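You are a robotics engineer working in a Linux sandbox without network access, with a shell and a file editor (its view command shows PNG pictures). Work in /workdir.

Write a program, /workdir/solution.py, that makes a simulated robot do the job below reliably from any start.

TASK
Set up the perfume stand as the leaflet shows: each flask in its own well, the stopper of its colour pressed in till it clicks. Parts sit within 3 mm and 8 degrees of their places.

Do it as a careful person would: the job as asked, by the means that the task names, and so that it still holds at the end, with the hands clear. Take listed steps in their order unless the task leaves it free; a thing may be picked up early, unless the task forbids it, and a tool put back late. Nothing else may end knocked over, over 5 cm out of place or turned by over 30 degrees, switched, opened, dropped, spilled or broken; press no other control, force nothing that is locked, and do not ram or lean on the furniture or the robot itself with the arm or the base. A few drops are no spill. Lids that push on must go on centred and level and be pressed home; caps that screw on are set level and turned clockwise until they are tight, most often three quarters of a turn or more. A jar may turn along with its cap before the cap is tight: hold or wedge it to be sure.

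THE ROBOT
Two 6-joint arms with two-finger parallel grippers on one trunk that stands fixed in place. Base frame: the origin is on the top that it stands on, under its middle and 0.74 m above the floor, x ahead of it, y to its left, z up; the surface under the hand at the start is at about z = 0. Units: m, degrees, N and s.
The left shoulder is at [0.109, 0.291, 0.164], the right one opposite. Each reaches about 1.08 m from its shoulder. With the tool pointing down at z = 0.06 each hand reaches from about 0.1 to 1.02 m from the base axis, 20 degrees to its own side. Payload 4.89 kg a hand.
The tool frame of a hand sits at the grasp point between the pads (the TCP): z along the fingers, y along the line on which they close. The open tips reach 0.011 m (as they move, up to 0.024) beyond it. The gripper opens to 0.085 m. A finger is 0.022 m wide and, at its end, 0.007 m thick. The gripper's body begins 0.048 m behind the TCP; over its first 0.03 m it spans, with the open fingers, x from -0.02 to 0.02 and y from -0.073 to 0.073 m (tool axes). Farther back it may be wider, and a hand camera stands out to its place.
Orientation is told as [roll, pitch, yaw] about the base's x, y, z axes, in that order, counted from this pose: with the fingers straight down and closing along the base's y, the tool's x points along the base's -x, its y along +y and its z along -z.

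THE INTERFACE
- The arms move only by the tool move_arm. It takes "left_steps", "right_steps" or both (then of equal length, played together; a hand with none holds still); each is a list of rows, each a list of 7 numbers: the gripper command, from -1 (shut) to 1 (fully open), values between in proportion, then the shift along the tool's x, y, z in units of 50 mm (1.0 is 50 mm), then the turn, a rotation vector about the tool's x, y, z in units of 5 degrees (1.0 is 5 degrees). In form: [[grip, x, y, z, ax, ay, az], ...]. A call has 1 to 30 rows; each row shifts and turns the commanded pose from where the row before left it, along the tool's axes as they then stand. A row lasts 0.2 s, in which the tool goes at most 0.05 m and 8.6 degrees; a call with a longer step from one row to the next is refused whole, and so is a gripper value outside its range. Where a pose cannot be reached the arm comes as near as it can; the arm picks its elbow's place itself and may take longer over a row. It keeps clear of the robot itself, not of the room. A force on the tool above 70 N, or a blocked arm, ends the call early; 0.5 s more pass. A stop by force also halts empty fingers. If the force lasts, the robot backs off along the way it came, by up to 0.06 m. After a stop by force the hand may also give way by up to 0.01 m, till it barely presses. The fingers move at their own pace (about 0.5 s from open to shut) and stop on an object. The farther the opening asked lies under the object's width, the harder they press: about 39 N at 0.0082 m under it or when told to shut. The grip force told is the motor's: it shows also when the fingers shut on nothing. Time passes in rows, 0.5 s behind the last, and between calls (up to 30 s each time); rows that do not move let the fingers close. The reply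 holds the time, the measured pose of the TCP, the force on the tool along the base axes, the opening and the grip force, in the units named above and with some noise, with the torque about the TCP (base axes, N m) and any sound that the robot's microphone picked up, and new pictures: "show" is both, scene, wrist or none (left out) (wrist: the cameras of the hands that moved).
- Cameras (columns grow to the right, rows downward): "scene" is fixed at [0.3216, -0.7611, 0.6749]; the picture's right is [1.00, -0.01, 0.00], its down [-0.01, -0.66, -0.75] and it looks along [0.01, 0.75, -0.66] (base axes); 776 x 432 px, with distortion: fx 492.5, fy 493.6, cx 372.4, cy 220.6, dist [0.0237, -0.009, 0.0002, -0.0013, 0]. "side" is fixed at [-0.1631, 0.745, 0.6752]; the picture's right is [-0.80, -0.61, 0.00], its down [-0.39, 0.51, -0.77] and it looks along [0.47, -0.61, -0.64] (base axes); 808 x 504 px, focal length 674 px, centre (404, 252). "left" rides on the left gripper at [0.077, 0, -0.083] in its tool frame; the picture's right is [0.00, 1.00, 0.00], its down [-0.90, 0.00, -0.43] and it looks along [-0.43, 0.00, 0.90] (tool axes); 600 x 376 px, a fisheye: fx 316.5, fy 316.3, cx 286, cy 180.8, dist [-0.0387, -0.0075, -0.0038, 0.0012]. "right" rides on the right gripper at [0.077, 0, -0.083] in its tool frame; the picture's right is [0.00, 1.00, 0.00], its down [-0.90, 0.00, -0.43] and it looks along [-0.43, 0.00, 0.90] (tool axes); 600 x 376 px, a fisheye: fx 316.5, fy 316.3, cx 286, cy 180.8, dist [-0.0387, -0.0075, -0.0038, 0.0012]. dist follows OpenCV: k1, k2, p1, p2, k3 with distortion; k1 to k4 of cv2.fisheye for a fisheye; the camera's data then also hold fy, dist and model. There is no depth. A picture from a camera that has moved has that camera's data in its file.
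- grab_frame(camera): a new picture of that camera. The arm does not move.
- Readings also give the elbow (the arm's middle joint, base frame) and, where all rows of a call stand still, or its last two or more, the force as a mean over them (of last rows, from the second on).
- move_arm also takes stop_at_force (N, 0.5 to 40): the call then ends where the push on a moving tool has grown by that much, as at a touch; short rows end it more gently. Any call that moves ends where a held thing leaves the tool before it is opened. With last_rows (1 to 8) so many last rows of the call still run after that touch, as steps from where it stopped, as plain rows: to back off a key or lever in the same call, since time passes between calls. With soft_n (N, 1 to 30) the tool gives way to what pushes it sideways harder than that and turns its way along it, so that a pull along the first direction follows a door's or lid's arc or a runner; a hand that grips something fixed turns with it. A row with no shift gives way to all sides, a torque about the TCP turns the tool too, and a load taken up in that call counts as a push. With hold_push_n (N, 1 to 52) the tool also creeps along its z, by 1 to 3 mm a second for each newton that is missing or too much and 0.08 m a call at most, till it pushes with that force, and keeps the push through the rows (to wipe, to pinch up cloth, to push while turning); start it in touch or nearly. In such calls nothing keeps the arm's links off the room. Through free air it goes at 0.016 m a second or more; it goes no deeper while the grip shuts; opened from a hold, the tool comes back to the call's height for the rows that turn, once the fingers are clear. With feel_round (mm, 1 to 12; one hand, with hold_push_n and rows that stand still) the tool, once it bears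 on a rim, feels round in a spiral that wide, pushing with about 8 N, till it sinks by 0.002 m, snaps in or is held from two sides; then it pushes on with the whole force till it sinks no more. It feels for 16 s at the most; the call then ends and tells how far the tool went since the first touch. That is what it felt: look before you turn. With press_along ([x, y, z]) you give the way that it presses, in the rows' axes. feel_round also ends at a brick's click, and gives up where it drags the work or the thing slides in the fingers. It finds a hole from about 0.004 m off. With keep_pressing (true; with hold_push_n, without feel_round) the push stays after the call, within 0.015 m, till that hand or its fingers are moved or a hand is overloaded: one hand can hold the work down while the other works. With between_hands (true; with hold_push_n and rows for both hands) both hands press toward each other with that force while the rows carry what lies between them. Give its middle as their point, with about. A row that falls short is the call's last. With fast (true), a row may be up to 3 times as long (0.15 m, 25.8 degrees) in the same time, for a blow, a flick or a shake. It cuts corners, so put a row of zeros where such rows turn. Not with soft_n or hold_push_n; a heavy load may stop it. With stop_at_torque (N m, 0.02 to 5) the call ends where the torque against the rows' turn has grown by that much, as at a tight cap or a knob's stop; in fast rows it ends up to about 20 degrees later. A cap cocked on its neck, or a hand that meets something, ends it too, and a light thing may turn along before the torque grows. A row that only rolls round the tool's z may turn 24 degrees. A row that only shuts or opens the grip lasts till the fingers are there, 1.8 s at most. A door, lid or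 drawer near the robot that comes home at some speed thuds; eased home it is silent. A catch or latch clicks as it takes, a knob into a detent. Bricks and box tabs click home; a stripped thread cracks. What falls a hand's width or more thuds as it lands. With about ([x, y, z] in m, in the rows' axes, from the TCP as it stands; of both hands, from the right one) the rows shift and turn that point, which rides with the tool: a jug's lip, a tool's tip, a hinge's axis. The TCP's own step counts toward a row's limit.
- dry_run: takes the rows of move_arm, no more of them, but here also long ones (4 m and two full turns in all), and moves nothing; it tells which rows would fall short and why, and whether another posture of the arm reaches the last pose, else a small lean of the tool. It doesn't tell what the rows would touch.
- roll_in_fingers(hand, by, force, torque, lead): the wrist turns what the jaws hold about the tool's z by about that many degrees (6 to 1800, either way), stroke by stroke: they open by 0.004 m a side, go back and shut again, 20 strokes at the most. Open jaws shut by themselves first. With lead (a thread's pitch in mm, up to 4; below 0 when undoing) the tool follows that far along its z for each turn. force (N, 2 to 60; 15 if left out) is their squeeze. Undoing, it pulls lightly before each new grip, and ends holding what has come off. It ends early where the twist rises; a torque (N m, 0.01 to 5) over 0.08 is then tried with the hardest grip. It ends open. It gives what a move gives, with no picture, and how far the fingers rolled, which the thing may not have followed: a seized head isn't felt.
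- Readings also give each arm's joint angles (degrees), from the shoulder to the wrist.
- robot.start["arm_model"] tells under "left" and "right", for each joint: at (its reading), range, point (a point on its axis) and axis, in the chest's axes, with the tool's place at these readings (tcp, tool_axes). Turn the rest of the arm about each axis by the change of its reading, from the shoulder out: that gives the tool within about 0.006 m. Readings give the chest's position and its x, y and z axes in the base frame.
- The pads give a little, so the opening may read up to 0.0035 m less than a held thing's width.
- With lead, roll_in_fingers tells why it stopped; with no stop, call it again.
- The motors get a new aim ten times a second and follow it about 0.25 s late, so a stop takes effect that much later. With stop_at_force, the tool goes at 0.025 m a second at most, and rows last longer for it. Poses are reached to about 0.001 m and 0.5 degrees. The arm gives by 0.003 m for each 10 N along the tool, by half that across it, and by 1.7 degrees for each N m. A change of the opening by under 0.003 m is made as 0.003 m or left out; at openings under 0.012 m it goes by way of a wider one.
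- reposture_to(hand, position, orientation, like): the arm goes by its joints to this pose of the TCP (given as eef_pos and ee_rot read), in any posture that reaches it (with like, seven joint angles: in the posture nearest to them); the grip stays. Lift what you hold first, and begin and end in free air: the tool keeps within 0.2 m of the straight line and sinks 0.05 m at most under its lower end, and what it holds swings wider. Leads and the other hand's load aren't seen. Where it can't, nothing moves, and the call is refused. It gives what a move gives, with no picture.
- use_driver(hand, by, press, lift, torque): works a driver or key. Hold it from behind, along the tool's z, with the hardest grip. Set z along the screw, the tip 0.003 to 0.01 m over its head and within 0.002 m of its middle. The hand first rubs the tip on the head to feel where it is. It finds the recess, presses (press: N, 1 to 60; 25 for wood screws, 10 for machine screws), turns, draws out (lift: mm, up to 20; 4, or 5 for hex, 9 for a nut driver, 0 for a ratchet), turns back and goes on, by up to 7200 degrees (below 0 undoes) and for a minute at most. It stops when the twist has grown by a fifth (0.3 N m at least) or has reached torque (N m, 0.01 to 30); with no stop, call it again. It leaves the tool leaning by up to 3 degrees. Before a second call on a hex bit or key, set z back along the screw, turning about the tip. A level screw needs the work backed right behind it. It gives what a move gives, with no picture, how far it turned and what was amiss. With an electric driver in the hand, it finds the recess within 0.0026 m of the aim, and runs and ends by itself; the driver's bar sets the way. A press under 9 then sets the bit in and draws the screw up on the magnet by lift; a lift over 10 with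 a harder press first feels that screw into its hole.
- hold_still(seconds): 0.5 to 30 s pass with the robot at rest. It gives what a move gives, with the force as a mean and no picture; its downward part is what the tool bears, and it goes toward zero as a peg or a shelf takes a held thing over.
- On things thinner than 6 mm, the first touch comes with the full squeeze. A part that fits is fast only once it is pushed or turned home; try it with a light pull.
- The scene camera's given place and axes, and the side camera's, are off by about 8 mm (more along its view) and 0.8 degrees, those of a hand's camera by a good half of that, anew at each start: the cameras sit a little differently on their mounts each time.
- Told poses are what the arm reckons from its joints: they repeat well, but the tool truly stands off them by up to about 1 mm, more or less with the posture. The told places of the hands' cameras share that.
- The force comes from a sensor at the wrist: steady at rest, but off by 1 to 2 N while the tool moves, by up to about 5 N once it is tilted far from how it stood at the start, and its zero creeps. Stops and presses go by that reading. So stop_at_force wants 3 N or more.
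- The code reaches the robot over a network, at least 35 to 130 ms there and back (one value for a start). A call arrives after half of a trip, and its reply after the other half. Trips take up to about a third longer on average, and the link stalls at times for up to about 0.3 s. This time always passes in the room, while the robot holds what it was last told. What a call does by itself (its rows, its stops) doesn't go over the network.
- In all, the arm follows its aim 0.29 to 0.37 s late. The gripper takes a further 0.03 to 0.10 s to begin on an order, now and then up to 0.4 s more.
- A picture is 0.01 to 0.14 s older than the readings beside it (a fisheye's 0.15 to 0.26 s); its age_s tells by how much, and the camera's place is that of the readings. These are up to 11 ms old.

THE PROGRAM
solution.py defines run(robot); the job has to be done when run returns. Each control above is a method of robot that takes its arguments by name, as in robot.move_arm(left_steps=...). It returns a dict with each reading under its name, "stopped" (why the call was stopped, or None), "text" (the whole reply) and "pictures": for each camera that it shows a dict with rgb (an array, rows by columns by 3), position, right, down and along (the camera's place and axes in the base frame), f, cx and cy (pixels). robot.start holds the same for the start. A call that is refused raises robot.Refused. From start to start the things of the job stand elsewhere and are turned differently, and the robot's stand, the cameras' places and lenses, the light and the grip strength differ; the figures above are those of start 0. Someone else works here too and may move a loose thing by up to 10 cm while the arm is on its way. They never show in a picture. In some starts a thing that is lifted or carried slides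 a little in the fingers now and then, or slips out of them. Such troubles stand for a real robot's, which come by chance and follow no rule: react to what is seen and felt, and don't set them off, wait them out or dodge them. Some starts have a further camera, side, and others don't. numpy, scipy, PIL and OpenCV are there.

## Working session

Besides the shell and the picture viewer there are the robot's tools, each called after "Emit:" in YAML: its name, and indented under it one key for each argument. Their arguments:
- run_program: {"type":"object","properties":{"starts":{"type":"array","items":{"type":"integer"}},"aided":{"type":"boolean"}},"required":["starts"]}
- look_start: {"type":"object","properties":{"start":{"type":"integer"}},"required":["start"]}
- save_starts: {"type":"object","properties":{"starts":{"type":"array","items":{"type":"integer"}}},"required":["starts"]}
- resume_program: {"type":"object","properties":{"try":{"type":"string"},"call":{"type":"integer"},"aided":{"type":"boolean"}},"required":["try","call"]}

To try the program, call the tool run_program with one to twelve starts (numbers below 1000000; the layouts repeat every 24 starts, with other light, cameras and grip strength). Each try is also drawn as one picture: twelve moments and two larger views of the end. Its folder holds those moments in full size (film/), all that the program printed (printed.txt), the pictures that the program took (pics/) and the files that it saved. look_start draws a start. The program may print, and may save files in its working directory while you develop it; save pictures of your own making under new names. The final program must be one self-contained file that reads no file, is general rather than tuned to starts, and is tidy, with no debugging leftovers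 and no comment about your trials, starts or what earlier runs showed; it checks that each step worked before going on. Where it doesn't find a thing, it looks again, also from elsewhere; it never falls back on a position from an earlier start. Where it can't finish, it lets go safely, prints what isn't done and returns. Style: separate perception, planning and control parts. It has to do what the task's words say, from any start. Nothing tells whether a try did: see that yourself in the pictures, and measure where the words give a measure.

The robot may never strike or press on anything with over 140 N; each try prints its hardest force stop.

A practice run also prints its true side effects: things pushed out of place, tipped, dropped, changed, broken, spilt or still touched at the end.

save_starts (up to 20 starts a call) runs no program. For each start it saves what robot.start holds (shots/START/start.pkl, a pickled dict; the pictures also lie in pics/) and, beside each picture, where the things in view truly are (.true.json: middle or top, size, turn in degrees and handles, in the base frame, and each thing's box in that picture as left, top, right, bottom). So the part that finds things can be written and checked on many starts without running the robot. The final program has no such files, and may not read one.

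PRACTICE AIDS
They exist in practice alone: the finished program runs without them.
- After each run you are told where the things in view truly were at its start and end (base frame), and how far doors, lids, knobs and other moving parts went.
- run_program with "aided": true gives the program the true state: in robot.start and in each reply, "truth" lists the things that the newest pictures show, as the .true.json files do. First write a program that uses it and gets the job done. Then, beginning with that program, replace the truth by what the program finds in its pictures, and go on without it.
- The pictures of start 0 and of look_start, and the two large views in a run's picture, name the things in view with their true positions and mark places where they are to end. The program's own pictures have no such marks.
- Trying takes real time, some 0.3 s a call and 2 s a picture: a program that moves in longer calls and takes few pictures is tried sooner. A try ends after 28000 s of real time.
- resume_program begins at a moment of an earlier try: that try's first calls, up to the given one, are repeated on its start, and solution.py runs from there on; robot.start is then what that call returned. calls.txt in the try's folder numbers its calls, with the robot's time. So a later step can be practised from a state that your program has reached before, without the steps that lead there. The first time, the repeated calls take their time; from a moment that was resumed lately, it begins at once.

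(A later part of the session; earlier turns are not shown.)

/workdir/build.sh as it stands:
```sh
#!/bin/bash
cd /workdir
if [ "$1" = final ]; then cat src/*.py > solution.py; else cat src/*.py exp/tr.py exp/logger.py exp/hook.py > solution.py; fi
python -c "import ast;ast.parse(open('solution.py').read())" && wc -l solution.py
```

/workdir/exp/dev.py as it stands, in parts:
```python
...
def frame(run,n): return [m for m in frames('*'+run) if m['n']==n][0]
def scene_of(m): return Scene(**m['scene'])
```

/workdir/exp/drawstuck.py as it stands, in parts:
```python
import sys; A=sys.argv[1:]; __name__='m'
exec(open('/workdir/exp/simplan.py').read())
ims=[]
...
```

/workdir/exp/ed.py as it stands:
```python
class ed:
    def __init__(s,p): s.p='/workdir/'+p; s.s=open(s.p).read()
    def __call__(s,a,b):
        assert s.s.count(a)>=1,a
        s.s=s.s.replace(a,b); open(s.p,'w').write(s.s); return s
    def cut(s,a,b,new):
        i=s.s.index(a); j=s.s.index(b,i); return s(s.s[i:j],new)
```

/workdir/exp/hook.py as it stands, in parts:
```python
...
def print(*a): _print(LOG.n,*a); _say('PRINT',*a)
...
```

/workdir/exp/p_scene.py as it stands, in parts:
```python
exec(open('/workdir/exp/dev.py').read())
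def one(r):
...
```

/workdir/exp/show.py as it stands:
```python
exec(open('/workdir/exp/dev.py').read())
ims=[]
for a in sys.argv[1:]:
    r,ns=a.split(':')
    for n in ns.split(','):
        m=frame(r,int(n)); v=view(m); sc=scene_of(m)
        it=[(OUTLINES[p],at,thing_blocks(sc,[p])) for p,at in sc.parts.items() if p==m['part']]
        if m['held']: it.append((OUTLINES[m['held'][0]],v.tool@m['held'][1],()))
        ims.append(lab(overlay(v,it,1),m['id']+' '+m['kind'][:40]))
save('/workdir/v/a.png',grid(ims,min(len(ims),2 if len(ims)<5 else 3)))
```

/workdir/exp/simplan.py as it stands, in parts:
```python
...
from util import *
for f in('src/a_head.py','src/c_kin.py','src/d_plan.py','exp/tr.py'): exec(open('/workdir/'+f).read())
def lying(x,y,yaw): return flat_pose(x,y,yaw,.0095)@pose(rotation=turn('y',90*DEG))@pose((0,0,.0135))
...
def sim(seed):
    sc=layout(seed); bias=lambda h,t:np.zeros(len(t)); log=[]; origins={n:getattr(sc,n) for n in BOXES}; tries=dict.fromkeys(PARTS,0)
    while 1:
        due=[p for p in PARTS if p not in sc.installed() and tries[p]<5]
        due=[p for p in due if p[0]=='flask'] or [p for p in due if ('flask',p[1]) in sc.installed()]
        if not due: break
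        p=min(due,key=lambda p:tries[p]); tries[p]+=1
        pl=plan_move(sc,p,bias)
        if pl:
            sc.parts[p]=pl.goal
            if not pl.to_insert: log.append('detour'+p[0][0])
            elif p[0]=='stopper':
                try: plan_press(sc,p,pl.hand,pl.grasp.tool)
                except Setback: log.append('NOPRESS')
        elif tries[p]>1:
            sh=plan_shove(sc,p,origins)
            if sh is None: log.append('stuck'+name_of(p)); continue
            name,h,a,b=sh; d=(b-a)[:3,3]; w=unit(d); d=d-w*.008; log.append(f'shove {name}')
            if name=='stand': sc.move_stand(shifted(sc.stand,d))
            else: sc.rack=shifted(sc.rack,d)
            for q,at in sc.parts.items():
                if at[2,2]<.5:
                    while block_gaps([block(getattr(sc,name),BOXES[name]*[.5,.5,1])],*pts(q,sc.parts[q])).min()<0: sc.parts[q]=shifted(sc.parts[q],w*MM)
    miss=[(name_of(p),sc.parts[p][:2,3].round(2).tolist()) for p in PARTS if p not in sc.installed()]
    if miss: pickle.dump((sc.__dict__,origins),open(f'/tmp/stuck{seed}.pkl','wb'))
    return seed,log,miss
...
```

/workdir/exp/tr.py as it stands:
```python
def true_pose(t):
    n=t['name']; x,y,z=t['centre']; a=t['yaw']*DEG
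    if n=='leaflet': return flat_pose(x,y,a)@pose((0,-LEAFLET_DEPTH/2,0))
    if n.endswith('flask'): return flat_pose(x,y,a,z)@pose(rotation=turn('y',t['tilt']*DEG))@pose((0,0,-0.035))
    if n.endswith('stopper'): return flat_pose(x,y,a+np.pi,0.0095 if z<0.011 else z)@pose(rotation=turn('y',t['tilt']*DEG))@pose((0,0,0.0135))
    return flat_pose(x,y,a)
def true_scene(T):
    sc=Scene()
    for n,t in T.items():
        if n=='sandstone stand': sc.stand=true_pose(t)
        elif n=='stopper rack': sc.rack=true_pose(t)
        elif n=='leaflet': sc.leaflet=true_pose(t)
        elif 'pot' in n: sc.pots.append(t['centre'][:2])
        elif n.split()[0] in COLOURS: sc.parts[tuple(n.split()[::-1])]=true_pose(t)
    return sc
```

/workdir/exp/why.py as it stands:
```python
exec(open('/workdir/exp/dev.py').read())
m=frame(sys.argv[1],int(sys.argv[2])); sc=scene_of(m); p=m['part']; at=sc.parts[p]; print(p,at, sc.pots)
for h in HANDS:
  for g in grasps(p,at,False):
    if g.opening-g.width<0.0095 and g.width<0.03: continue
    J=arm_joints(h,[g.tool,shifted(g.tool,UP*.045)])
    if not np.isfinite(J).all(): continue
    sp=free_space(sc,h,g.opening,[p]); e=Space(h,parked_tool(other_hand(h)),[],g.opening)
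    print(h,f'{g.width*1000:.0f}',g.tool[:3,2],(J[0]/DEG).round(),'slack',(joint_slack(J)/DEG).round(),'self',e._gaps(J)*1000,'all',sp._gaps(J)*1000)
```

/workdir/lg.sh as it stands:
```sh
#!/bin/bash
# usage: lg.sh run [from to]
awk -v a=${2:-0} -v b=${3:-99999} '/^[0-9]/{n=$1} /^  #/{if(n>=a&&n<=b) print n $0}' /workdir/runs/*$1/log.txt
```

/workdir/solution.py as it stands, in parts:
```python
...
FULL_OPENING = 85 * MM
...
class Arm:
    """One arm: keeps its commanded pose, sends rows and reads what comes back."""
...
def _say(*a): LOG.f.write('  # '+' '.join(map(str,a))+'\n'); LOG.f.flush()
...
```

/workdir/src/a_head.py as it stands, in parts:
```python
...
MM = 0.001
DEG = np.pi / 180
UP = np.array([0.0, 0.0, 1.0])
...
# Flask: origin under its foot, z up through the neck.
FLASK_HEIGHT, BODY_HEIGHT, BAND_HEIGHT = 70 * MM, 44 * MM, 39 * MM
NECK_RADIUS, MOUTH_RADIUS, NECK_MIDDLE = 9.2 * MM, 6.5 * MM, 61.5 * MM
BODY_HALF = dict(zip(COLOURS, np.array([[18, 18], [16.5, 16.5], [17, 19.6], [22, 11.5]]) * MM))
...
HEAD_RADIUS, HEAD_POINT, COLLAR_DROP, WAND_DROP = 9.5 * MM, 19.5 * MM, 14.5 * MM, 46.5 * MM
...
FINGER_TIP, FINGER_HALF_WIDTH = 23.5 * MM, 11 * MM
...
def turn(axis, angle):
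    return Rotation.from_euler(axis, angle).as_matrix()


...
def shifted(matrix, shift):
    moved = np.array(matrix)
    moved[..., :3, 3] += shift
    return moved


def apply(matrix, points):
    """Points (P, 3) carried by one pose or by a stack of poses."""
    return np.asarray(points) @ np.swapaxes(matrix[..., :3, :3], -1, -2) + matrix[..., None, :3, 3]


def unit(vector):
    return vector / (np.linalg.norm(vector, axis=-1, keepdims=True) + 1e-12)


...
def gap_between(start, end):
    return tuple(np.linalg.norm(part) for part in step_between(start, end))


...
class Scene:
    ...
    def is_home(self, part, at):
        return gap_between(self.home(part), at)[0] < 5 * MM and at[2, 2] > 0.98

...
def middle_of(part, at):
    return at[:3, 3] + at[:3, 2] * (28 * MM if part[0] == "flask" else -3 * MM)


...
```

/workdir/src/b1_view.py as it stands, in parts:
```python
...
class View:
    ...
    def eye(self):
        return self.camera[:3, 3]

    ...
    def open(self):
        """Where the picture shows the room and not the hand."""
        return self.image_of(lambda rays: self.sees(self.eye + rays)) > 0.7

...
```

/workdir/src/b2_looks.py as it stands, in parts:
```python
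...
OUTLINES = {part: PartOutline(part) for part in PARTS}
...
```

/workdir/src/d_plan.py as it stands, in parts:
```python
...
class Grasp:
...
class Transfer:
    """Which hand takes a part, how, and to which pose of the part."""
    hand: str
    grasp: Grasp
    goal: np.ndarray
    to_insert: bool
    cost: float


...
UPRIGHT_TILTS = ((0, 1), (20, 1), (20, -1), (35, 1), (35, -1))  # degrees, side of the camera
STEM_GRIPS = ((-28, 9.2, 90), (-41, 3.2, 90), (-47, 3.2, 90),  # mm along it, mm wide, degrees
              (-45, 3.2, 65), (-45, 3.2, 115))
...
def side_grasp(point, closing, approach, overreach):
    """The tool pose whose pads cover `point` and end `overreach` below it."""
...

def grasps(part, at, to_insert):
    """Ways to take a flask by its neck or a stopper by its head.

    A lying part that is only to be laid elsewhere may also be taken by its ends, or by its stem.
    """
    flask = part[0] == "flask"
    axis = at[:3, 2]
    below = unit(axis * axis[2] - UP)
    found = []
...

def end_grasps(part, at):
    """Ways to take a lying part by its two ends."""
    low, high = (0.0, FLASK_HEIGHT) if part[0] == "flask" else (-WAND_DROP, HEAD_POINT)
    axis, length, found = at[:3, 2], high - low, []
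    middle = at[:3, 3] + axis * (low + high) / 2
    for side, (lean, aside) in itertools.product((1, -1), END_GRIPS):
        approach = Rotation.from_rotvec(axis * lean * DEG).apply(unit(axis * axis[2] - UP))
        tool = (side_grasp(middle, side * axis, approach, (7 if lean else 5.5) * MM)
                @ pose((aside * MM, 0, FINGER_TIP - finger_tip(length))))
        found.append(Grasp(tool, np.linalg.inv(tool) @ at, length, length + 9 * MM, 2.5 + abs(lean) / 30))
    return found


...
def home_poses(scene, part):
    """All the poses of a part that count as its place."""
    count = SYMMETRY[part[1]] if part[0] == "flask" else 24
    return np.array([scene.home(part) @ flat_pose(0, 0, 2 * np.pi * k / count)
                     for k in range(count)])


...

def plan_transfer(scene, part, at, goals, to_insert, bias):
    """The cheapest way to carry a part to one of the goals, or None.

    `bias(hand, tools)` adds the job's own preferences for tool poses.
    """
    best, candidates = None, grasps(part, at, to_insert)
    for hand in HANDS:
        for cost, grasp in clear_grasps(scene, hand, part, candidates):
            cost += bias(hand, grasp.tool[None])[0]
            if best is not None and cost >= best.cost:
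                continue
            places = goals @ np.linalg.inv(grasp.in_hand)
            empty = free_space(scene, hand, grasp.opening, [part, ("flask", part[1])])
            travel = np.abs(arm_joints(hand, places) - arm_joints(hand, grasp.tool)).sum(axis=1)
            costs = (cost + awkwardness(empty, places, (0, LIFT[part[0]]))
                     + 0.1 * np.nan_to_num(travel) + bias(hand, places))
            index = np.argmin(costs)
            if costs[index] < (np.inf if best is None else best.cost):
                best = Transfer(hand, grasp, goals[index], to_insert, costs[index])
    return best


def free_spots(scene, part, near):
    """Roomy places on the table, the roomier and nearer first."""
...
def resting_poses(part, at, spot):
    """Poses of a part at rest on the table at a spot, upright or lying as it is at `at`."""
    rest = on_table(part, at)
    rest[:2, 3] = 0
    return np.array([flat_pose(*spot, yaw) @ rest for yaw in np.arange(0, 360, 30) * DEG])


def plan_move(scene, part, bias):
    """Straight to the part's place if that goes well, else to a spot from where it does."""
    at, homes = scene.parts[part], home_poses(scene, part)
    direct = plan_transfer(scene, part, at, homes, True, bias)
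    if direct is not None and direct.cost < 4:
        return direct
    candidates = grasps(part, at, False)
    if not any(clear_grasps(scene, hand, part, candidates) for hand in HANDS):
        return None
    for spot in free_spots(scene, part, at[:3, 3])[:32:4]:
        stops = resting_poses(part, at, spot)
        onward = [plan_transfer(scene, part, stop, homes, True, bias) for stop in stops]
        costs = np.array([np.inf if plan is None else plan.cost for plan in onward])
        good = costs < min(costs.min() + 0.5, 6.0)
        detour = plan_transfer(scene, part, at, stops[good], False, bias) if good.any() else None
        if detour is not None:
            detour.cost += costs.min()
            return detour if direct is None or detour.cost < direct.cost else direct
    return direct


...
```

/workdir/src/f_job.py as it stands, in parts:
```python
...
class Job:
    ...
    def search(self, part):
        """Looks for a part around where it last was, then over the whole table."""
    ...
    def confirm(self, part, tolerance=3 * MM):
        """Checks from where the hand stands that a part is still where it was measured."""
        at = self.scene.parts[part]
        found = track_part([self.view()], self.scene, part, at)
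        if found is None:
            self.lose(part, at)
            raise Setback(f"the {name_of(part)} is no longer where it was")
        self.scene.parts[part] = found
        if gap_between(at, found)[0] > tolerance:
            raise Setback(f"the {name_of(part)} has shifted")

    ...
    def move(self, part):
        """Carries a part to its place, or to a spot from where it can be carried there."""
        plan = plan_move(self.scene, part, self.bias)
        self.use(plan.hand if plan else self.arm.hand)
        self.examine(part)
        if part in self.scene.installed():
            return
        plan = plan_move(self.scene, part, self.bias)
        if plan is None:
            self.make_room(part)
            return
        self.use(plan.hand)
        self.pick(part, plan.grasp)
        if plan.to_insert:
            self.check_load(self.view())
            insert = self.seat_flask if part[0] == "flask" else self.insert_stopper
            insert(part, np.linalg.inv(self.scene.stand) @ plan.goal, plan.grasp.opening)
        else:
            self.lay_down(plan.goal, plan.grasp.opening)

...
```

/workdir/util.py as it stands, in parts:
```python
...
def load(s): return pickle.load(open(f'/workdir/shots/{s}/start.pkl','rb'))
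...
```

```bash
cd /workdir && export OMP_NUM_THREADS=1 && ./lg.sh 019_start71 95 315 | grep -E "green flask|PRINT" | cut -c1-190; python exp/why.py 019_start71 305 | cut -c1-150 | sort -t'[' -k6 -n -r | head -12
```

```text
97  # track_held green flask q=[0.54 0.56] [0.33, 0.21, 0.069] tilt 0 err [-0.1, 0.1, -0.1] dtilt 0 prior  [-0.0, 0.1, 0.2] dtilt 0
98  # PRINT FAULT ('flask', 'green') [0.338 0.18  0.042]
100  # PRINT Setback: the left arm stopped: dropped on purpose.
118  # find_part green flask [0.4, 0.28, 0.07, 0.17] [0.294, 0.225, 0.017] tilt 90 err [-2.4, 2.2, 0.0] dtilt -0
131  # track_part green flask v=3 q=[0.42 0.  ] [0.296, 0.224, 0.017] tilt 92 err [-0.2, 0.6, -0.1] dtilt 2
226  # track_part green flask v=1 q=[0.28 0.  ] [0.295, 0.223, 0.017] tilt 90 err [-0.9, -0.1, 0.0] dtilt -0
231  # track_part green flask v=1 q=[0.32 0.  ] [0.295, 0.223, 0.017] tilt 90 err [-0.9, 0.2, 0.0] dtilt -0
234  # track_part green flask v=1 q=[0.32 0.  ] [0.295, 0.223, 0.017] tilt 90 err [-1.8, 0.2, 0.0] dtilt -0
240  # track_held green flask q=[0.27 0.32] [0.295, 0.222, 0.052] tilt 90 err [-1.6, 0.1, 0.2] dtilt 0 prior  [-1.8, 0.8, 0.2] dtilt 0
245  # track_held green flask q=[0.29 0.3 ] [0.308, -0.049, 0.088] tilt 0 err [0.1, 0.6, 1.5] dtilt -1 prior  [0.1, 0.7, 1.8] dtilt -1
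254  # track_held green flask q=[0.21 0.39] [0.31, -0.051, 0.091] tilt 2 err [2.8, -2.2, 3.1] dtilt -4 prior  [2.3, -1.2, 0.8] dtilt -6
257  # track_held green flask q=[0.37 0.37] [0.309, -0.05, 0.089] tilt 0 err [2.4, -2.0, 2.4] dtilt -8 prior  [2.4, -2.0, 2.4] dtilt -8
264  # track_held green flask q=[0.27 0.36] [0.309, -0.049, 0.09] tilt 3 err [2.6, -2.2, 3.8] dtilt -9 prior  [3.5, -3.0, 2.8] dtilt -12
269  # PRINT Setback: the green flask does not go into its well.
273  # PRINT FAULT ('flask', 'green') [0.201 0.242 0.084]
275  # PRINT Setback: the right arm stopped: dropped on purpose.
291  # find_part green flask [0.46, 0.44, 0.07, 0.17, 0.04] [0.246, 0.16, 0.017] tilt 90 err [-0.3, 1.8, 0.0] dtilt -0
302  # track_part green flask v=3 q=[0.36 0.  ] [0.246, 0.158, 0.016] tilt 89 err [0.4, -0.2, -0.7] dtilt -1
305  # track_part green flask v=1 q=[0.3 0. ] [0.246, 0.157, 0.017] tilt 90 err [-0.4, -0.7, 0.0] dtilt -0
305  # PRINT Setback: no hand can take the green flask.
313  # track_part green flask v=1 q=[0.29 0.  ] [0.246, 0.157, 0.017] tilt 90 err [-0.5, -0.8, 0.0] dtilt -0
313  # PRINT Setback: no hand can take the green flask.
('flask', 'green') [[-0.65 -0.37  0.66  0.22]
 [-0.57 -0.33 -0.75  0.18]
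 [ 0.5  -0.87  0.    0.02]
 [ 0.    0.    0.    1.  ]] [array([0.67, 0.5 ]), array([ 0.65, -0.58])]
right 18 [ 0.47 -0.53 -0.71] [ 72.  41.  85. 100. 128. 130.] slack [24. 24.] self [ 8.29 38.55] all [-5.04 14.5 ]
right 18 [ 0.47 -0.53 -0.71] [ 72.  41.  85. 100. 128. -50.] slack [24. 24.] self [8.93 8.93] all [-5.04  8.93]
right 18 [ 0.33 -0.37 -0.87] [ 68.  35.  93. 114. 117. 120.] slack [35. 35.] self [19.3  53.37] all [-5.22 14.56]
right 18 [ 0.33 -0.37 -0.87] [ 68.  35.  93. 114. 117. -60.] slack [35. 35.] self [19.3  32.46] all [-5.22 14.56]
right 18 [ 0.17 -0.19 -0.97] [ 63.  30. 100. 125. 104. 112.] slack [47. 47.] self [18.85 63.85] all [-6.27 14.65]
right 18 [ 0.17 -0.19 -0.97] [ 63.  30. 100. 125. 104. -68.] slack [47. 47.] self [18.85 59.89] all [-6.27 14.65]
left 18 [ 0.17 -0.19 -0.97] [ 27.  -5. 156. 165.  85. 159.] slack [-0.  3.] self [16.03 38.45] all [-6.27 14.65]
left 18 [ 0.17 -0.19 -0.97] [ 27.  -5. 156. 165.  85. -21.] slack [-0.  3.] self [16.03 38.45] all [-6.27 14.65]
```

```bash
cd /workdir && export OMP_NUM_THREADS=1 && cat > exp/drops.py <<'EOF'
import glob,re,pickle,sys,numpy as np
for d in sorted(x for p in sys.argv[1:] for x in glob.glob(f'/workdir/runs/{p}*')):
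    try: M=pickle.load(open(d+'/meta.pkl','rb'))
    except Exception: continue
    for l in open(d+'/log.txt'):
        if l[0].isdigit() and 'PIC' not in l: n=int(l.split()[0]); pos=np.array(eval(re.search(r'\[[^]]*\]',l)[0]))
        if (l[0].isdigit() and 'held thing left' in l) or 'FAULT' in l:
            b=[m for m in M if m['n']<n][-1]; p=b['part']; nm=f'{p[1]} {p[0]}'
            A=[m['T'][nm] for m in M if m['n']>n and nm in m['seen']][:3]
            print(d[-11:],n,'F' if 'FAULT' in l else 'N',nm,pos.round(3),[(a['centre'],a['tilt']) for a in A[-1:]],'moved',A and round(np.hypot(*(A[-1]['centre']-pos)[:2]),3))
EOF
python exp/drops.py 013 014 015 017 018 019; sed -n '/^24[2-9] /p;/^25[0-3] /p' runs/019_start71/log.txt | cut -c1-250; python exp/show.py 019_start71:240,245,254,305
```

```text
013_start31 284 N green stopper [0.341 0.002 0.071] [([0.4, 0.164, 0.01], 90)] moved 0.172
013_start33 94 N orange flask [0.257 0.086 0.11 ] [([0.257, 0.087, 0.035], 0)] moved 0.001
013_start33 344 N blue stopper [0.21  0.149 0.072] [([0.143, 0.218, 0.01], 90)] moved 0.096
013_start34 149 N red flask [0.188 0.239 0.11 ] [([0.19, 0.241, 0.035], 0)] moved 0.003
013_start36 73 N green flask [0.251 0.022 0.129] [([0.305, 0.048, 0.017], 90)] moved 0.06
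013_start36 284 N red stopper [ 0.404 -0.162  0.18 ] [([0.346, -0.293, 0.01], 90)] moved 0.143
014_start43 308 N orange stopper [ 0.347 -0.36   0.052] [([0.267, -0.374, 0.01], 90)] moved 0.081
015_start45 406 N red stopper [ 0.46  -0.276  0.059] [([0.353, -0.346, 0.01], 90)] moved 0.128
015_start46 411 N orange stopper [ 0.234 -0.179  0.14 ] [([0.247, -0.324, 0.01], 90)] moved 0.145
017_start55 274 N red stopper [ 0.246 -0.031  0.087] [([0.213, -0.019, 0.01], 90)] moved 0.035
017_start58 96 N blue flask [ 0.435 -0.009  0.111] [([0.434, -0.009, 0.035], 0)] moved 0.001
017_start58 440 N blue stopper [ 0.431 -0.285  0.073] [([0.38, -0.186, 0.01], 90)] moved 0.111
018_start65 351 N red stopper [ 0.262 -0.027  0.097] [([0.232, 0.054, 0.01], 90)] moved 0.086
018_start66 158 N blue flask [0.27  0.241 0.111] [([0.271, 0.241, 0.035], 0)] moved 0.001
018_start67 93 N red flask [0.343 0.18  0.111] [([0.344, 0.18, 0.035], 0)] moved 0.001
018_start67 359 N orange stopper [ 0.37  -0.314  0.107] [([0.361, -0.384, 0.01], 90)] moved 0.07
019_start70 100 F blue flask [0.54  0.108 0.141] [([0.54, 0.11, 0.035], 0)] moved 0.002
019_start70 266 F red stopper [ 0.132 -0.178  0.156] [([0.167, 0.007, 0.01], 90)] moved 0.189
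019_start70 272 F red stopper [0.209 0.057 0.08 ] [([0.167, 0.007, 0.01], 90)] moved 0.065
019_start71 98 F green flask [0.338 0.18  0.119] [([0.296, 0.223, 0.017], 90)] moved 0.06
019_start71 273 F green flask [0.217 0.238 0.151] [([0.246, 0.158, 0.017], 90)] moved 0.085
019_start71 403 F blue stopper [ 0.277 -0.158  0.157] [([0.305, -0.19, 0.01], 90)] moved 0.043
019_start71 453 F orange stopper [ 0.232 -0.159  0.103] [([0.248, -0.238, 0.01], 90)] moved 0.08
019_start72 99 F orange flask [0.345 0.006 0.131] [([0.346, 0.004, 0.035], 0)] moved 0.002
019_start72 264 F blue stopper [0.25  0.144 0.158] [([0.254, 0.164, 0.091], 0)] moved 0.021
019_start72 327 F red stopper [0.001 0.223 0.306] [([-0.953, -0.035, -0.73], 90)] moved 0.988
019_start73 103 F orange flask [0.202 0.023 0.121] [([0.202, 0.022, 0.035], 0)] moved 0.001
019_start73 313 F orange stopper [ 0.44  -0.32   0.072] [([0.457, -0.313, 0.01], 90)] moved 0.018
019_start73 362 F orange stopper [0.359 0.05  0.192] [([0.121, 0.102, 0.01], 90)] moved 0.244
019_start74 101 F red flask [0.427 0.31  0.119] [([0.427, 0.31, 0.035], 0)] moved 0.0
019_start74 313 F orange stopper [0.337 0.011 0.247] [([0.452, 0.145, 0.01], 90)] moved 0.177
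019_start74 365 F green stopper [ 0.359 -0.044  0.192] [([0.391, 0.136, 0.01], 90)] moved 0.183
019_start75 98 F orange flask [0.416 0.154 0.141] [([0.383, 0.177, 0.03], 63)] moved 0.04
019_start75 412 F orange flask [0.406 0.329 0.106] [([0.46, 0.391, 0.017], 90)] moved 0.082
019_start75 557 F green stopper [0.297 0.071 0.192] [([0.313, 0.073, 0.091], 0)] moved 0.016
019_start75 621 N red stopper [0.425 0.043 0.117] [([0.449, 0.047, 0.01], 90)] moved 0.025
019_start75 734 N blue stopper [ 0.359 -0.143  0.102] [([0.441, -0.165, 0.01], 90)] moved 0.085
242 t=388.9 r n=6  [0.2934, -0.0424, 0.1236] [0.2, -59.4, -25.3] F=[2.3, -0.3, -0.5] w=0.0192   | _faulty<_reach<follow<travel<hover_over_home<seat_flask<move<advance<attempt<work<attempt
243 t=389.8 r n=1  [0.2927, -0.0426, 0.1233] [0.1, -59.4, -25.2] F=[1.9, 0.5, -0.5] w=0.0192   | _faulty<_reach<follow<travel<hover_over_home<seat_flask<move<advance<attempt<work<attempt
244 t=390.8 r n=1  [0.2928, -0.0426, 0.1233] [0.1, -59.4, -25.2] F=[2.0, 0.1, 0.0] w=0.0192   | _faulty<picture<view<hover_over_home<seat_flask<move<advance<attempt<work<attempt
245 PIC right ('flask', 'green') picture<view<hover_over_home<seat_flask<move<advance<attempt<work<attempt
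246 t=392.0 r n=1  [0.2943, -0.044, 0.1239] [-0.4, -59.1, -25.2] F=[2.0, 0.4, -0.7] w=0.0192   | _faulty<_reach<follow<line<hover_over_home<seat_flask<move<advance<attempt<work<attempt
247 t=392.9 r n=1  [0.2937, -0.0427, 0.1234] [-0.5, -59.1, -25.2] F=[2.0, -0.2, -0.5] w=0.0192   | _faulty<_reach<follow<line<hover_over_home<seat_flask<move<advance<attempt<work<attempt
248 t=395.3 r n=14 {'stop_at_force': 5.0} [0.294, -0.043, 0.1059] [-0.2, -59.5, -25.1] F=[1.4, 0.7, -0.4] w=0.0192  stopped in row 9 (right hand): the force on the tool changed by as much as was asked; the commanded pose now lies on the row's line, a
249 t=404.2 r n=3 {'hold_push_n': 8, 'feel_round': 4} [0.3026, -0.0466, 0.1081] [-2.0, -57.7, -21.5] F=[1.7, 0.0, 0.5] w=0.0189  stopped in row 3 (right hand): it sank and bears again, or is held from two sides; the commanded pose is now the measured
250 t=405.5 r n=3  [0.2943, -0.043, 0.1236] [-0.4, -59.1, -25.0] F=[1.6, -0.2, -0.9] w=0.0189   | _faulty<_reach<follow<line<seat_flask<move<advance<attempt<work<attempt
251 t=406.7 r n=2  [0.2934, -0.0436, 0.1239] [-0.3, -59.9, -25.0] F=[2.1, -0.2, -0.9] w=0.0189   | _faulty<_reach<follow<travel<hover_over_home<seat_flask<move<advance<attempt<work<attempt
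252 t=407.6 r n=1  [0.2943, -0.0432, 0.1237] [-0.4, -59.1, -25.5] F=[2.2, -0.3, -0.2] w=0.0189   | _faulty<_reach<follow<travel<hover_over_home<seat_flask<move<advance<attempt<work<attempt
253 t=408.6 r n=1  [0.2943, -0.0432, 0.1237] [-0.4, -59.1, -25.5] F=[2.2, 0.0, -0.4] w=0.0189   | _faulty<picture<view<hover_over_home<seat_flask<move<advance<attempt<work<attempt
```

View /workdir/v/a.png

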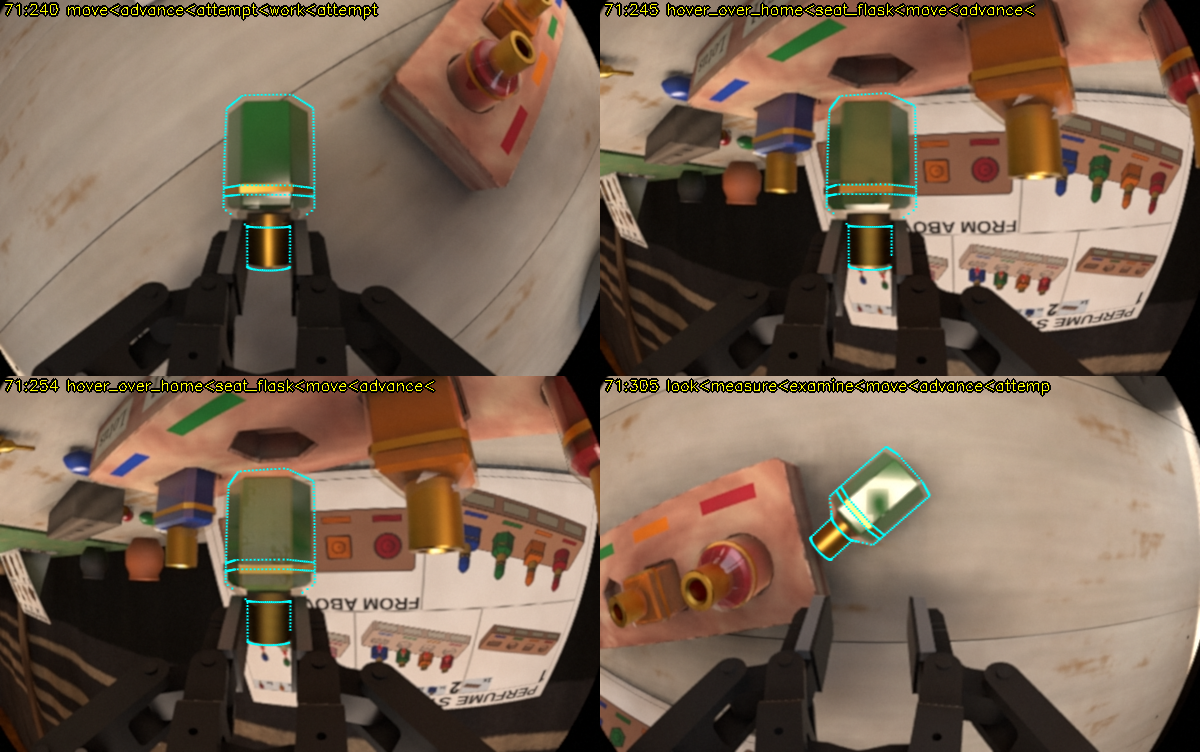

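```bash
cd /workdir && export OMP_NUM_THREADS=1 && cat > /tmp/e.py <<'EOF'
exec(open('/workdir/exp/ed.py').read())
ed('src/a_head.py')('''FLASK_HEIGHT, BODY_HEIGHT, BAND_HEIGHT = 70 * MM, 44 * MM, 39 * MM
NECK_RADIUS, MOUTH_RADIUS, NECK_MIDDLE = 9.2 * MM, 6.5 * MM, 61.5 * MM''','''FLASK_HEIGHT, BODY_HEIGHT = 70 * MM, 44 * MM
NECK_RADIUS, NECK_FOOT, NECK_MIDDLE = 9.2 * MM, 52.5 * MM, 61.5 * MM''')
e=ed('src/d_plan.py')
e("    to_insert: bool\n","")
e.cut('def grasps(','def end_grasps','''def grasps(part, at, to_stand):
    """Ways to take a flask by its neck or a stopper by its head, so that it can be set upright.

    Unless it is `to_stand`, a lying part may also be taken by its body, its stem or its ends.
    """
    flask = part[0] == "flask"
    axis = at[:3, 2]
    below = unit(axis * axis[2] - UP)
    found = []

    def add(station, width, play, cost, tilt, side, flank=below):
        point = at[:3, 3] + station * axis
        approach = np.sin(tilt * DEG) * flank - np.cos(tilt * DEG) * axis
        if approach[2] > -0.3:
            return
        overreach = min(9 * MM, point[2] - 2 * MM, width / 2 + 3.5 * MM)
        tool = side_grasp(point, side * np.cross(axis, flank), approach, overreach)
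        if flask and station > NECK_FOOT:
            corners = apply(tool, [(x * FINGER_HALF_WIDTH, 0, FINGER_TIP) for x in (1, -1)])
            tool = shifted(tool, axis * max(0.0, NECK_FOOT - ((corners - at[:3, 3]) @ axis).min()))
        found.append(Grasp(tool, np.linalg.inv(tool) @ at, width, width + play, cost))

    grip = (NECK_MIDDLE, 2 * NECK_RADIUS) if flask else (0.0, 2 * HEAD_RADIUS)
    if axis[2] > 0.8:
        for spin, (tilt, side) in itertools.product(range(0, 360, 15), UPRIGHT_TILTS):
            add(*grip, 15 * MM, tilt / 7, tilt, side, at[:3, :3] @ turn("z", spin * DEG)[0])
        return found
    girth = np.ptp(OUTLINES[part].mesh @ (np.cross(axis, below) @ at[:3, :3]))
    flanks = [(station * MM, girth) for station in BODY_GRIPS] if flask else [grip]
    for play, cost in ((12 * MM, 0.0), (6 * MM, 1.0)):
        for tilt in range(24, 67, 7):
            add(*grip, play, cost + abs(tilt - 45) / 25, tilt, 1)
        for side in () if to_stand else (1, -1):
            for place, tilt in itertools.product(flanks, range(60, 136, 15)):
                add(*place, play, cost + abs(tilt - 90) / 45, tilt, side)
            for station, width, tilt in () if flask else STEM_GRIPS:
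                add(station * MM, width * MM, play + 3 * MM, cost + 2 - width / 10, tilt, side)
    return found if to_stand or abs(axis[2]) > 0.1 else found + end_grasps(part, at)


''')
e("STEM_GRIPS = ","BODY_GRIPS = (25, 6)  # mm along it\nSTEM_GRIPS = ")
e("Transfer(hand, grasp, goals[index], to_insert, costs[index])","Transfer(hand, grasp, goals[index], costs[index])")
e("def plan_transfer(scene, part, at, goals, to_insert, bias):","def plan_transfer(scene, part, at, goals, bias):")
e("grasps(part, at, to_insert)","grasps(part, at, goals[0, 2, 2] > 0.9)")
e.cut('def plan_move','    if direct is not None and','''def plan_move(scene, part, bias):
    """Straight to the part's place if that goes well, else to a spot from where it does.

    A fallen flask is first stood on the table, to be taken anew from above.
    """
    at, goals = scene.parts[part], home_poses(scene, part)
    spots = free_spots(scene, part, at[:3, 3])[:32:4]
    if part[0] == "flask" and at[2, 2] < 0.8 and spots:
        goals = np.vstack([resting_poses(part, np.eye(4), spot) for spot in spots[::2]])
    direct = plan_transfer(scene, part, at, goals, bias)
''')
e("    for spot in free_spots(scene, part, at[:3, 3])[:32:4]:\n        stops","    for spot in spots:\n        stops")("stop, homes, True, bias)","stop, goals, bias)")("stops[good], False, bias)","stops[good], bias)")
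ed('src/f_job.py')("if plan.to_insert:","if self.scene.is_home(part, plan.goal):")("        if gap_between(at, found)[0] > tolerance:","        if np.linalg.norm(middle_of(part, found) - middle_of(part, at)) > tolerance:")
ed('exp/simplan.py')("not pl.to_insert","not sc.is_home(p,pl.goal)")
EOF
python /tmp/e.py; grep -n to_insert src/*; cat > /tmp/m.py <<'EOF'
exec(open('/workdir/exp/dev.py').read())
for r,n in (('019_start71',305),('019_start71',226),('019_start75',336),('019_start75',356),('019_start75',480)):
    m=frame(r,n); sc=scene_of(m); p=m['part']
    for k in range(4):
        t=time.time(); pl=plan_move(sc,p,lambda h,t:np.zeros(len(t)))
        print(r,n,pl and (pl.hand,round(pl.grasp.width,3),pl.grasp.in_hand[:3,2:].T*[[1],[1000]],pl.goal[:3,2:].T,round(pl.cost,1)).__repr__().replace('\n','').replace('   ',''),round(time.time()-t,1))
        if not pl or sc.is_home(p,pl.goal): break
        sc.parts[p]=pl.goal
EOF
python /tmp/m.py
```

```text
019_start71 305 ('right', np.float64(0.039), array([[-1. ,  0. , -0. ], [ 6. ,  0. , 14.5]]), array([[ 0.95, -0.32,  0.  ], [ 0.23,  0.24,  0.02]]), np.float64(1.0)) 0.3
019_start71 305 ('left', 0.018, array([[-0.71, -0.  , -0.71], [43.49,  0.  , 65.26]]), array([[0.  , 0.  , 1.  ], [0.35, 0.33, 0.  ]]), np.float64(0.6)) 0.0
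019_start71 305 ('right', 0.018, array([[ 0.,  0., -1.], [ 0.,  0., 76.]]), array([[ 0.  ,  0.  ,  1.  ], [ 0.31, -0.05,  0.02]]), np.float64(0.3)) 0.1
019_start71 226 ('right', 0.018, array([[-0.86, -0.  , -0.52], [54.8 ,  0.  , 52.54]]), array([[0.  , 0.  , 1.  ], [0.35, 0.24, 0.  ]]), np.float64(1.7)) 0.0
019_start71 226 ('right', 0.018, array([[ 0.,  0., -1.], [ 0.,  0., 76.]]), array([[ 0.  ,  0.  ,  1.  ], [ 0.31, -0.05,  0.02]]), np.float64(0.2)) 0.1
019_start75 336 ('left', np.float64(0.043), array([[ 1.  , -0.  , -0.  ], [-6.  ,  0.  , 17.02]]), array([[0.63, 0.78, 0.  ], [0.38, 0.36, 0.02]]), np.float64(2.6)) 0.3
019_start75 336 ('left', 0.018, array([[-0.79,  0.  , -0.62], [49.57, -0.  , 59.4 ]]), array([[0.  , 0.  , 1.  ], [0.38, 0.36, 0.  ]]), np.float64(1.0)) 0.0
019_start75 336 ('right', 0.018, array([[ 0.,  0., -1.], [ 0.,  0., 76.]]), array([[0.  , 0.  , 1.  ], [0.31, 0.14, 0.02]]), np.float64(0.3)) 0.1
019_start75 356 ('right', 0.018, array([[-0.71, -0.  , -0.71], [43.49,  0.  , 65.26]]), array([[0.  , 0.  , 1.  ], [0.23, 0.42, 0.  ]]), np.float64(1.3)) 0.0
019_start75 356 ('right', 0.018, array([[ 0.,  0., -1.], [-0.,  0., 76.]]), array([[0.  , 0.  , 1.  ], [0.31, 0.14, 0.02]]), np.float64(0.5)) 0.1
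019_start75 480 ('right', 0.018, array([[-0.79,  0.  , -0.62], [49.57,  0.  , 59.4 ]]), array([[0.  , 0.  , 1.  ], [0.26, 0.39, 0.  ]]), np.float64(1.0)) 0.0
019_start75 480 ('right', 0.018, array([[ 0.,  0., -1.], [ 0., -0., 76.]]), array([[0.  , 0.  , 1.  ], [0.32, 0.14, 0.02]]), np.float64(0.3)) 0.1
```

```bash
cd /workdir && cat > exp/faults.py <<'EOF'
_send=Arm.send; _F={}
class _Opener:
    def __init__(s,r,g): s.r,s.g=r,g
    def move_arm(s,**k):
        for row in list(k.values())[0][-3:]: row[0]=s.g
        return s.r.move_arm(**k)
def _faulty(s,tools,**o):
    if not _F: _F.update(rng=np.random.default_rng(int(abs(s.robot.start['pictures']['left']['f'])*1000)),n={'flask':0,'stopper':2})
    r=_F['rng']
    if JOB.held and len(tools)>5 and not o and _F['n'][JOB.held[0][0]]<3 and r.random()<0.75 and JOB.tries[JOB.held[0]]<3:
        _F['n'][JOB.held[0][0]]+=1; k=int(r.integers(4,min(len(tools),22)+1))
        R=s.robot; s.robot=_Opener(R,2*(s.width+0.012)/FULL_OPENING-1); _send(s,tools[:k]); s.robot=R
        _say('PRINT FAULT',JOB.held[0],np.round((s.tool@JOB.held[1])[:3,3],3))
        _send(s,[s.aim]*2)
        return 'stopped: dropped on purpose'
    return _send(s,tools,**o)
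Arm.send=_faulty
EOF
./build.sh; cat exp/faults.py >> solution.py
```

```text
1997 solution.py
```

Emit:
run_program:
  starts: [77,78,79,80,81,82]
  aided: true

```text
start 77: the program ran to its end; ended at 938 s after 657 calls; force stops 0; side effects: none; picture: runs/020_start77/film.png
truly, at the start (base frame, m): sandstone stand middle [0.3, 0.02, 0.018], turned -90.0 degrees; red flask middle [0.281, 0.25, 0.035], turned -53.0 degrees; orange flask middle [0.4, 0.282, 0.035], turned -56.0 degrees; green flask middle [0.428, 0.461, 0.035], turned -69.0 degrees; blue flask middle [0.206, -0.005, 0.035], turned -35.0 degrees; red stopper middle [0.192, -0.275, 0.01], turned -34.0 degrees; orange stopper middle [0.228, -0.086, 0.01], turned 91.0 degrees; green stopper middle [0.213, -0.193, 0.01], turned -17.0 degrees; blue stopper middle [0.401, 0.032, 0.01], turned -1.0 degrees; clay pot middle [0.66, 0.54, 0.046], turned -90.0 degrees; leaflet middle [0.601, 0.071, 0.133], turned -80.0 degrees; stopper rack middle [0.3, -0.28, 0.02], turned -90.0 degrees
truly, at the end (base frame, m): sandstone stand middle [0.3, 0.02, 0.018], turned -90.0 degrees; red flask middle [0.308, 0.125, 0.054], turned -69.0 degrees; orange flask middle [0.308, 0.055, 0.054], turned -89.0 degrees; green flask middle [0.308, -0.015, 0.054], turned -150.0 degrees; blue flask middle [0.308, -0.085, 0.054], turned -90.0 degrees; red stopper middle [0.308, 0.125, 0.09], turned -131.0 degrees; orange stopper middle [0.308, 0.055, 0.09], turned -13.0 degrees; green stopper middle [0.308, -0.015, 0.09], turned 38.0 degrees; blue stopper middle [0.308, -0.085, 0.09], turned -132.0 degrees
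98 Setback: the left arm stopped: dropped on purpose.
166 Setback: the left arm stopped: dropped on purpose.
242 Setback: the left arm stopped: dropped on purpose.
387 Setback: the left arm stopped: dropped on purpose.
657 The perfume stand is set up.

start 78: the program ran to its end; ended at 962 s after 613 calls; force stops 0; side effects: none; picture: runs/020_start78/film.png
truly, at the start (base frame, m): sandstone stand middle [0.279, 0.071, 0.018], turned -169.0 degrees; red flask middle [0.171, 0.312, 0.035], turned 4.0 degrees; orange flask middle [0.387, 0.219, 0.035], turned -109.0 degrees; green flask middle [0.246, 0.318, 0.035], turned 57.0 degrees; blue flask middle [0.223, 0.187, 0.035], turned 162.0 degrees; red stopper middle [0.359, -0.081, 0.01], turned -80.0 degrees; orange stopper middle [0.199, -0.26, 0.01], turned 94.0 degrees; green stopper middle [0.399, -0.077, 0.01], turned -99.0 degrees; blue stopper middle [0.373, -0.168, 0.01], turned -40.0 degrees; leaflet middle [0.616, 0.066, 0.133], turned -85.0 degrees; clay pot middle [0.64, -0.45, 0.046], turned -90.0 degrees; clay pot middle [0.66, 0.59, 0.046], turned -90.0 degrees; stopper rack middle [0.22, -0.181, 0.02], turned -71.0 degrees
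truly, at the end (base frame, m): sandstone stand middle [0.279, 0.071, 0.018], turned -169.0 degrees; red flask middle [0.383, 0.083, 0.054], turned -9.0 degrees; orange flask middle [0.315, 0.07, 0.054], turned -170.0 degrees; green flask middle [0.246, 0.057, 0.054], turned 71.0 degrees; blue flask middle [0.177, 0.044, 0.054], turned -170.0 degrees; red stopper middle [0.383, 0.083, 0.09], turned -89.0 degrees; orange stopper middle [0.315, 0.07, 0.09], turned -88.0 degrees; green stopper middle [0.246, 0.057, 0.09], turned -24.0 degrees; blue stopper middle [0.177, 0.044, 0.09], turned -179.0 degrees
99 Setback: the left arm stopped: dropped on purpose.
239 Setback: the right arm stopped: dropped on purpose.
310 Setback: the right arm stopped: dropped on purpose.
383 Setback: the right arm stopped: dropped on purpose.
613 The perfume stand is set up.

start 79: the program ran to its end; ended at 1038 s after 682 calls; force stops 0; side effects: none; picture: runs/020_start79/film.png
truly, at the start (base frame, m): sandstone stand middle [0.125, 0.079, 0.018], turned 90.0 degrees; red flask middle [0.205, 0.274, 0.035], turned -64.0 degrees; orange flask middle [0.302, 0.399, 0.035], turned -25.0 degrees; green flask middle [0.339, 0.488, 0.035], turned -168.0 degrees; blue flask middle [0.396, 0.336, 0.035], turned -132.0 degrees; red stopper middle [0.404, -0.044, 0.01], turned 52.0 degrees; orange stopper middle [0.401, -0.182, 0.01], turned -110.0 degrees; green stopper middle [0.364, -0.158, 0.01], turned -67.0 degrees; blue stopper middle [0.228, -0.359, 0.01], turned 62.0 degrees; leaflet middle [0.572, 0.006, 0.133], turned -84.0 degrees; clay pot middle [0.66, 0.59, 0.046], turned -90.0 degrees; stopper rack middle [0.3, -0.23, 0.02], turned -90.0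 degrees; clay pot middle [0.64, -0.45, 0.046], turned -90.0 degrees
truly, at the end (base frame, m): sandstone stand middle [0.125, 0.079, 0.018], turned 90.0 degrees; red flask middle [0.117, -0.025, 0.054], turned -45.0 degrees; orange flask middle [0.116, 0.045, 0.054], turned -90.0 degrees; green flask middle [0.117, 0.114, 0.054], turned 90.0 degrees; blue flask middle [0.118, 0.184, 0.054], turned 89.0 degrees; red stopper middle [0.117, -0.025, 0.09], turned -26.0 degrees; orange stopper middle [0.116, 0.045, 0.09], turned -89.0 degrees; green stopper middle [0.117, 0.114, 0.09], turned -22.0 degrees; blue stopper middle [0.118, 0.184, 0.09], turned -172.0 degrees
100 Setback: the left arm stopped: dropped on purpose.
172 Setback: the left arm stopped: dropped on purpose.
252 Setback: the right arm stopped: dropped on purpose.
410 Setback: the right arm stopped: dropped on purpose.
682 The perfume stand is set up.

start 80: the program ran to its end; ended at 908 s after 644 calls; force stops 0; side effects: none; picture: runs/020_start80/film.png
truly, at the start (base frame, m): sandstone stand middle [0.207, 0.041, 0.018], turned -67.0 degrees; red flask middle [0.378, 0.283, 0.035], turned 100.0 degrees; orange flask middle [0.35, 0.088, 0.035], turned -14.0 degrees; green flask middle [0.295, 0.481, 0.035], turned -96.0 degrees; blue flask middle [0.351, 0.389, 0.035], turned -56.0 degrees; red stopper middle [0.209, -0.29, 0.01], turned -39.0 degrees; orange stopper middle [0.389, -0.241, 0.01], turned 38.0 degrees; green stopper middle [0.383, -0.281, 0.01], turned 18.0 degrees; blue stopper middle [0.444, -0.049, 0.01], turned -119.0 degrees; leaflet middle [0.601, 0.136, 0.133], turned -94.0 degrees; stopper rack middle [0.325, -0.267, 0.02], turned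 -107.0 degrees; clay pot middle [0.66, 0.59, 0.046], turned -90.0 degrees; clay pot middle [0.64, -0.45, 0.046], turned -90.0 degrees
truly, at the end (base frame, m): sandstone stand middle [0.207, 0.041, 0.018], turned -67.0 degrees; red flask middle [0.173, 0.141, 0.054], turned 40.0 degrees; orange flask middle [0.201, 0.076, 0.054], turned -67.0 degrees; green flask middle [0.228, 0.012, 0.054], turned 173.0 degrees; blue flask middle [0.256, -0.052, 0.054], turned -66.0 degrees; red stopper middle [0.173, 0.141, 0.09], turned -113.0 degrees; orange stopper middle [0.201, 0.076, 0.09], turned 54.0 degrees; green stopper middle [0.228, 0.012, 0.09], turned 52.0 degrees; blue stopper middle [0.256, -0.052, 0.09], turned 28.0 degrees
97 Setback: the left arm stopped: dropped on purpose.
167 Setback: the left arm stopped: dropped on purpose.
237 Setback: the left arm stopped: dropped on purpose.
338 Setback: the left arm stopped: dropped on purpose.
644 The perfume stand is set up.

start 81: the program ran to its end; ended at 930 s after 620 calls; force stops 0; side effects: none; picture: runs/020_start81/film.png
truly, at the start (base frame, m): sandstone stand middle [0.31, -0.104, 0.018], turned -86.0 degrees; red flask middle [0.13, 0.092, 0.035], turned -44.0 degrees; orange flask middle [0.256, 0.086, 0.035], turned -11.0 degrees; green flask middle [0.435, -0.007, 0.035], turned -40.0 degrees; blue flask middle [0.168, 0.223, 0.035], turned -34.0 degrees; red stopper middle [0.401, -0.253, 0.01], turned -172.0 degrees; orange stopper middle [0.433, -0.179, 0.01], turned -104.0 degrees; green stopper middle [0.192, -0.203, 0.01], turned -39.0 degrees; blue stopper middle [0.184, -0.101, 0.01], turned 173.0 degrees; clay pot middle [0.66, 0.39, 0.046],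 turned -90.0 degrees; leaflet middle [0.613, -0.102, 0.133], turned -97.0 degrees; stopper rack middle [0.3, -0.43, 0.02], turned -90.0 degrees
truly, at the end (base frame, m): sandstone stand middle [0.31, -0.104, 0.018], turned -86.0 degrees; red flask middle [0.311, 0.001, 0.054], turned -60.0 degrees; orange flask middle [0.316, -0.068, 0.054], turned 3.0 degrees; green flask middle [0.321, -0.139, 0.054], turned -86.0 degrees; blue flask middle [0.326, -0.208, 0.054], turned -87.0 degrees; red stopper middle [0.311, 0.001, 0.09], turned 118.0 degrees; orange stopper middle [0.316, -0.068, 0.09], turned -78.0 degrees; green stopper middle [0.321, -0.139, 0.09], turned 157.0 degrees; blue stopper middle [0.326, -0.208, 0.09], turned -61.0 degrees
102 Setback: the left arm stopped: dropped on purpose.
171 Setback: the left arm stopped: dropped on purpose.
280 Setback: the right arm stopped: dropped on purpose.
380 Setback: the right arm stopped: dropped on purpose.
620 The perfume stand is set up.

start 82: the program ran to its end; ended at 1189 s after 791 calls; force stops 0; side effects: none; picture: runs/020_start82/film.png
truly, at the start (base frame, m): sandstone stand middle [0.272, 0.023, 0.018], turned -125.0 degrees; red flask middle [0.19, 0.241, 0.035], turned 35.0 degrees; orange flask middle [0.287, 0.319, 0.035], turned -162.0 degrees; green flask middle [0.459, 0.321, 0.035], turned 160.0 degrees; blue flask middle [0.435, -0.009, 0.035], turned 100.0 degrees; red stopper middle [0.413, -0.23, 0.01], turned 7.0 degrees; orange stopper middle [0.207, -0.324, 0.01], turned 54.0 degrees; green stopper middle [0.369, -0.279, 0.01], turned 8.0 degrees; blue stopper middle [0.351, -0.222, 0.009], turned -31.0 degrees; leaflet middle [0.569, -0.022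, 0.133], turned -88.0 degrees; clay pot middle [0.64, -0.5, 0.046], turned -90.0 degrees; stopper rack middle [0.286, -0.31, 0.02], turned -92.0 degrees; clay pot middle [0.66, 0.54, 0.046], turned -90.0 degrees
truly, at the end (base frame, m): sandstone stand middle [0.272, 0.023, 0.018], turned -125.0 degrees; red flask middle [0.339, 0.103, 0.054], turned 24.0 degrees; orange flask middle [0.299, 0.047, 0.054], turned 55.0 degrees; green flask middle [0.259, -0.01, 0.054], turned 114.0 degrees; blue flask middle [0.218, -0.067, 0.054], turned 54.0 degrees; red stopper middle [0.464, -0.03, 0.01], turned -179.0 degrees; orange stopper middle [0.299, 0.047, 0.09], turned 21.0 degrees; green stopper middle [0.259, -0.01, 0.09], turned -56.0 degrees; blue stopper middle [0.218, -0.067, 0.09], turned 148.0 degrees
97 Setback: the left arm stopped: dropped on purpose.
168 Setback: the left arm stopped: dropped on purpose.
234 Setback: the left arm stopped: dropped on purpose.
419 Setback: the left arm stopped: dropped on purpose.
700 Setback: no hand can take the red stopper.
708 Setback: no hand can take the red stopper.
717 Setback: no hand can take the red stopper.
724 Setback: no hand can take the red stopper.
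731 Setback: no hand can take the red stopper.
739 Setback: no hand can take the red stopper.
748 Setback: no hand can take the red stopper.
755 Setback: no hand can take the red stopper.
762 Setback: no hand can take the red stopper.
769 Setback: no hand can take the red stopper.
776 Setback: no hand can take the red stopper.
783 Setback: no hand can take the red stopper.
791 Not done: red stopper.
```

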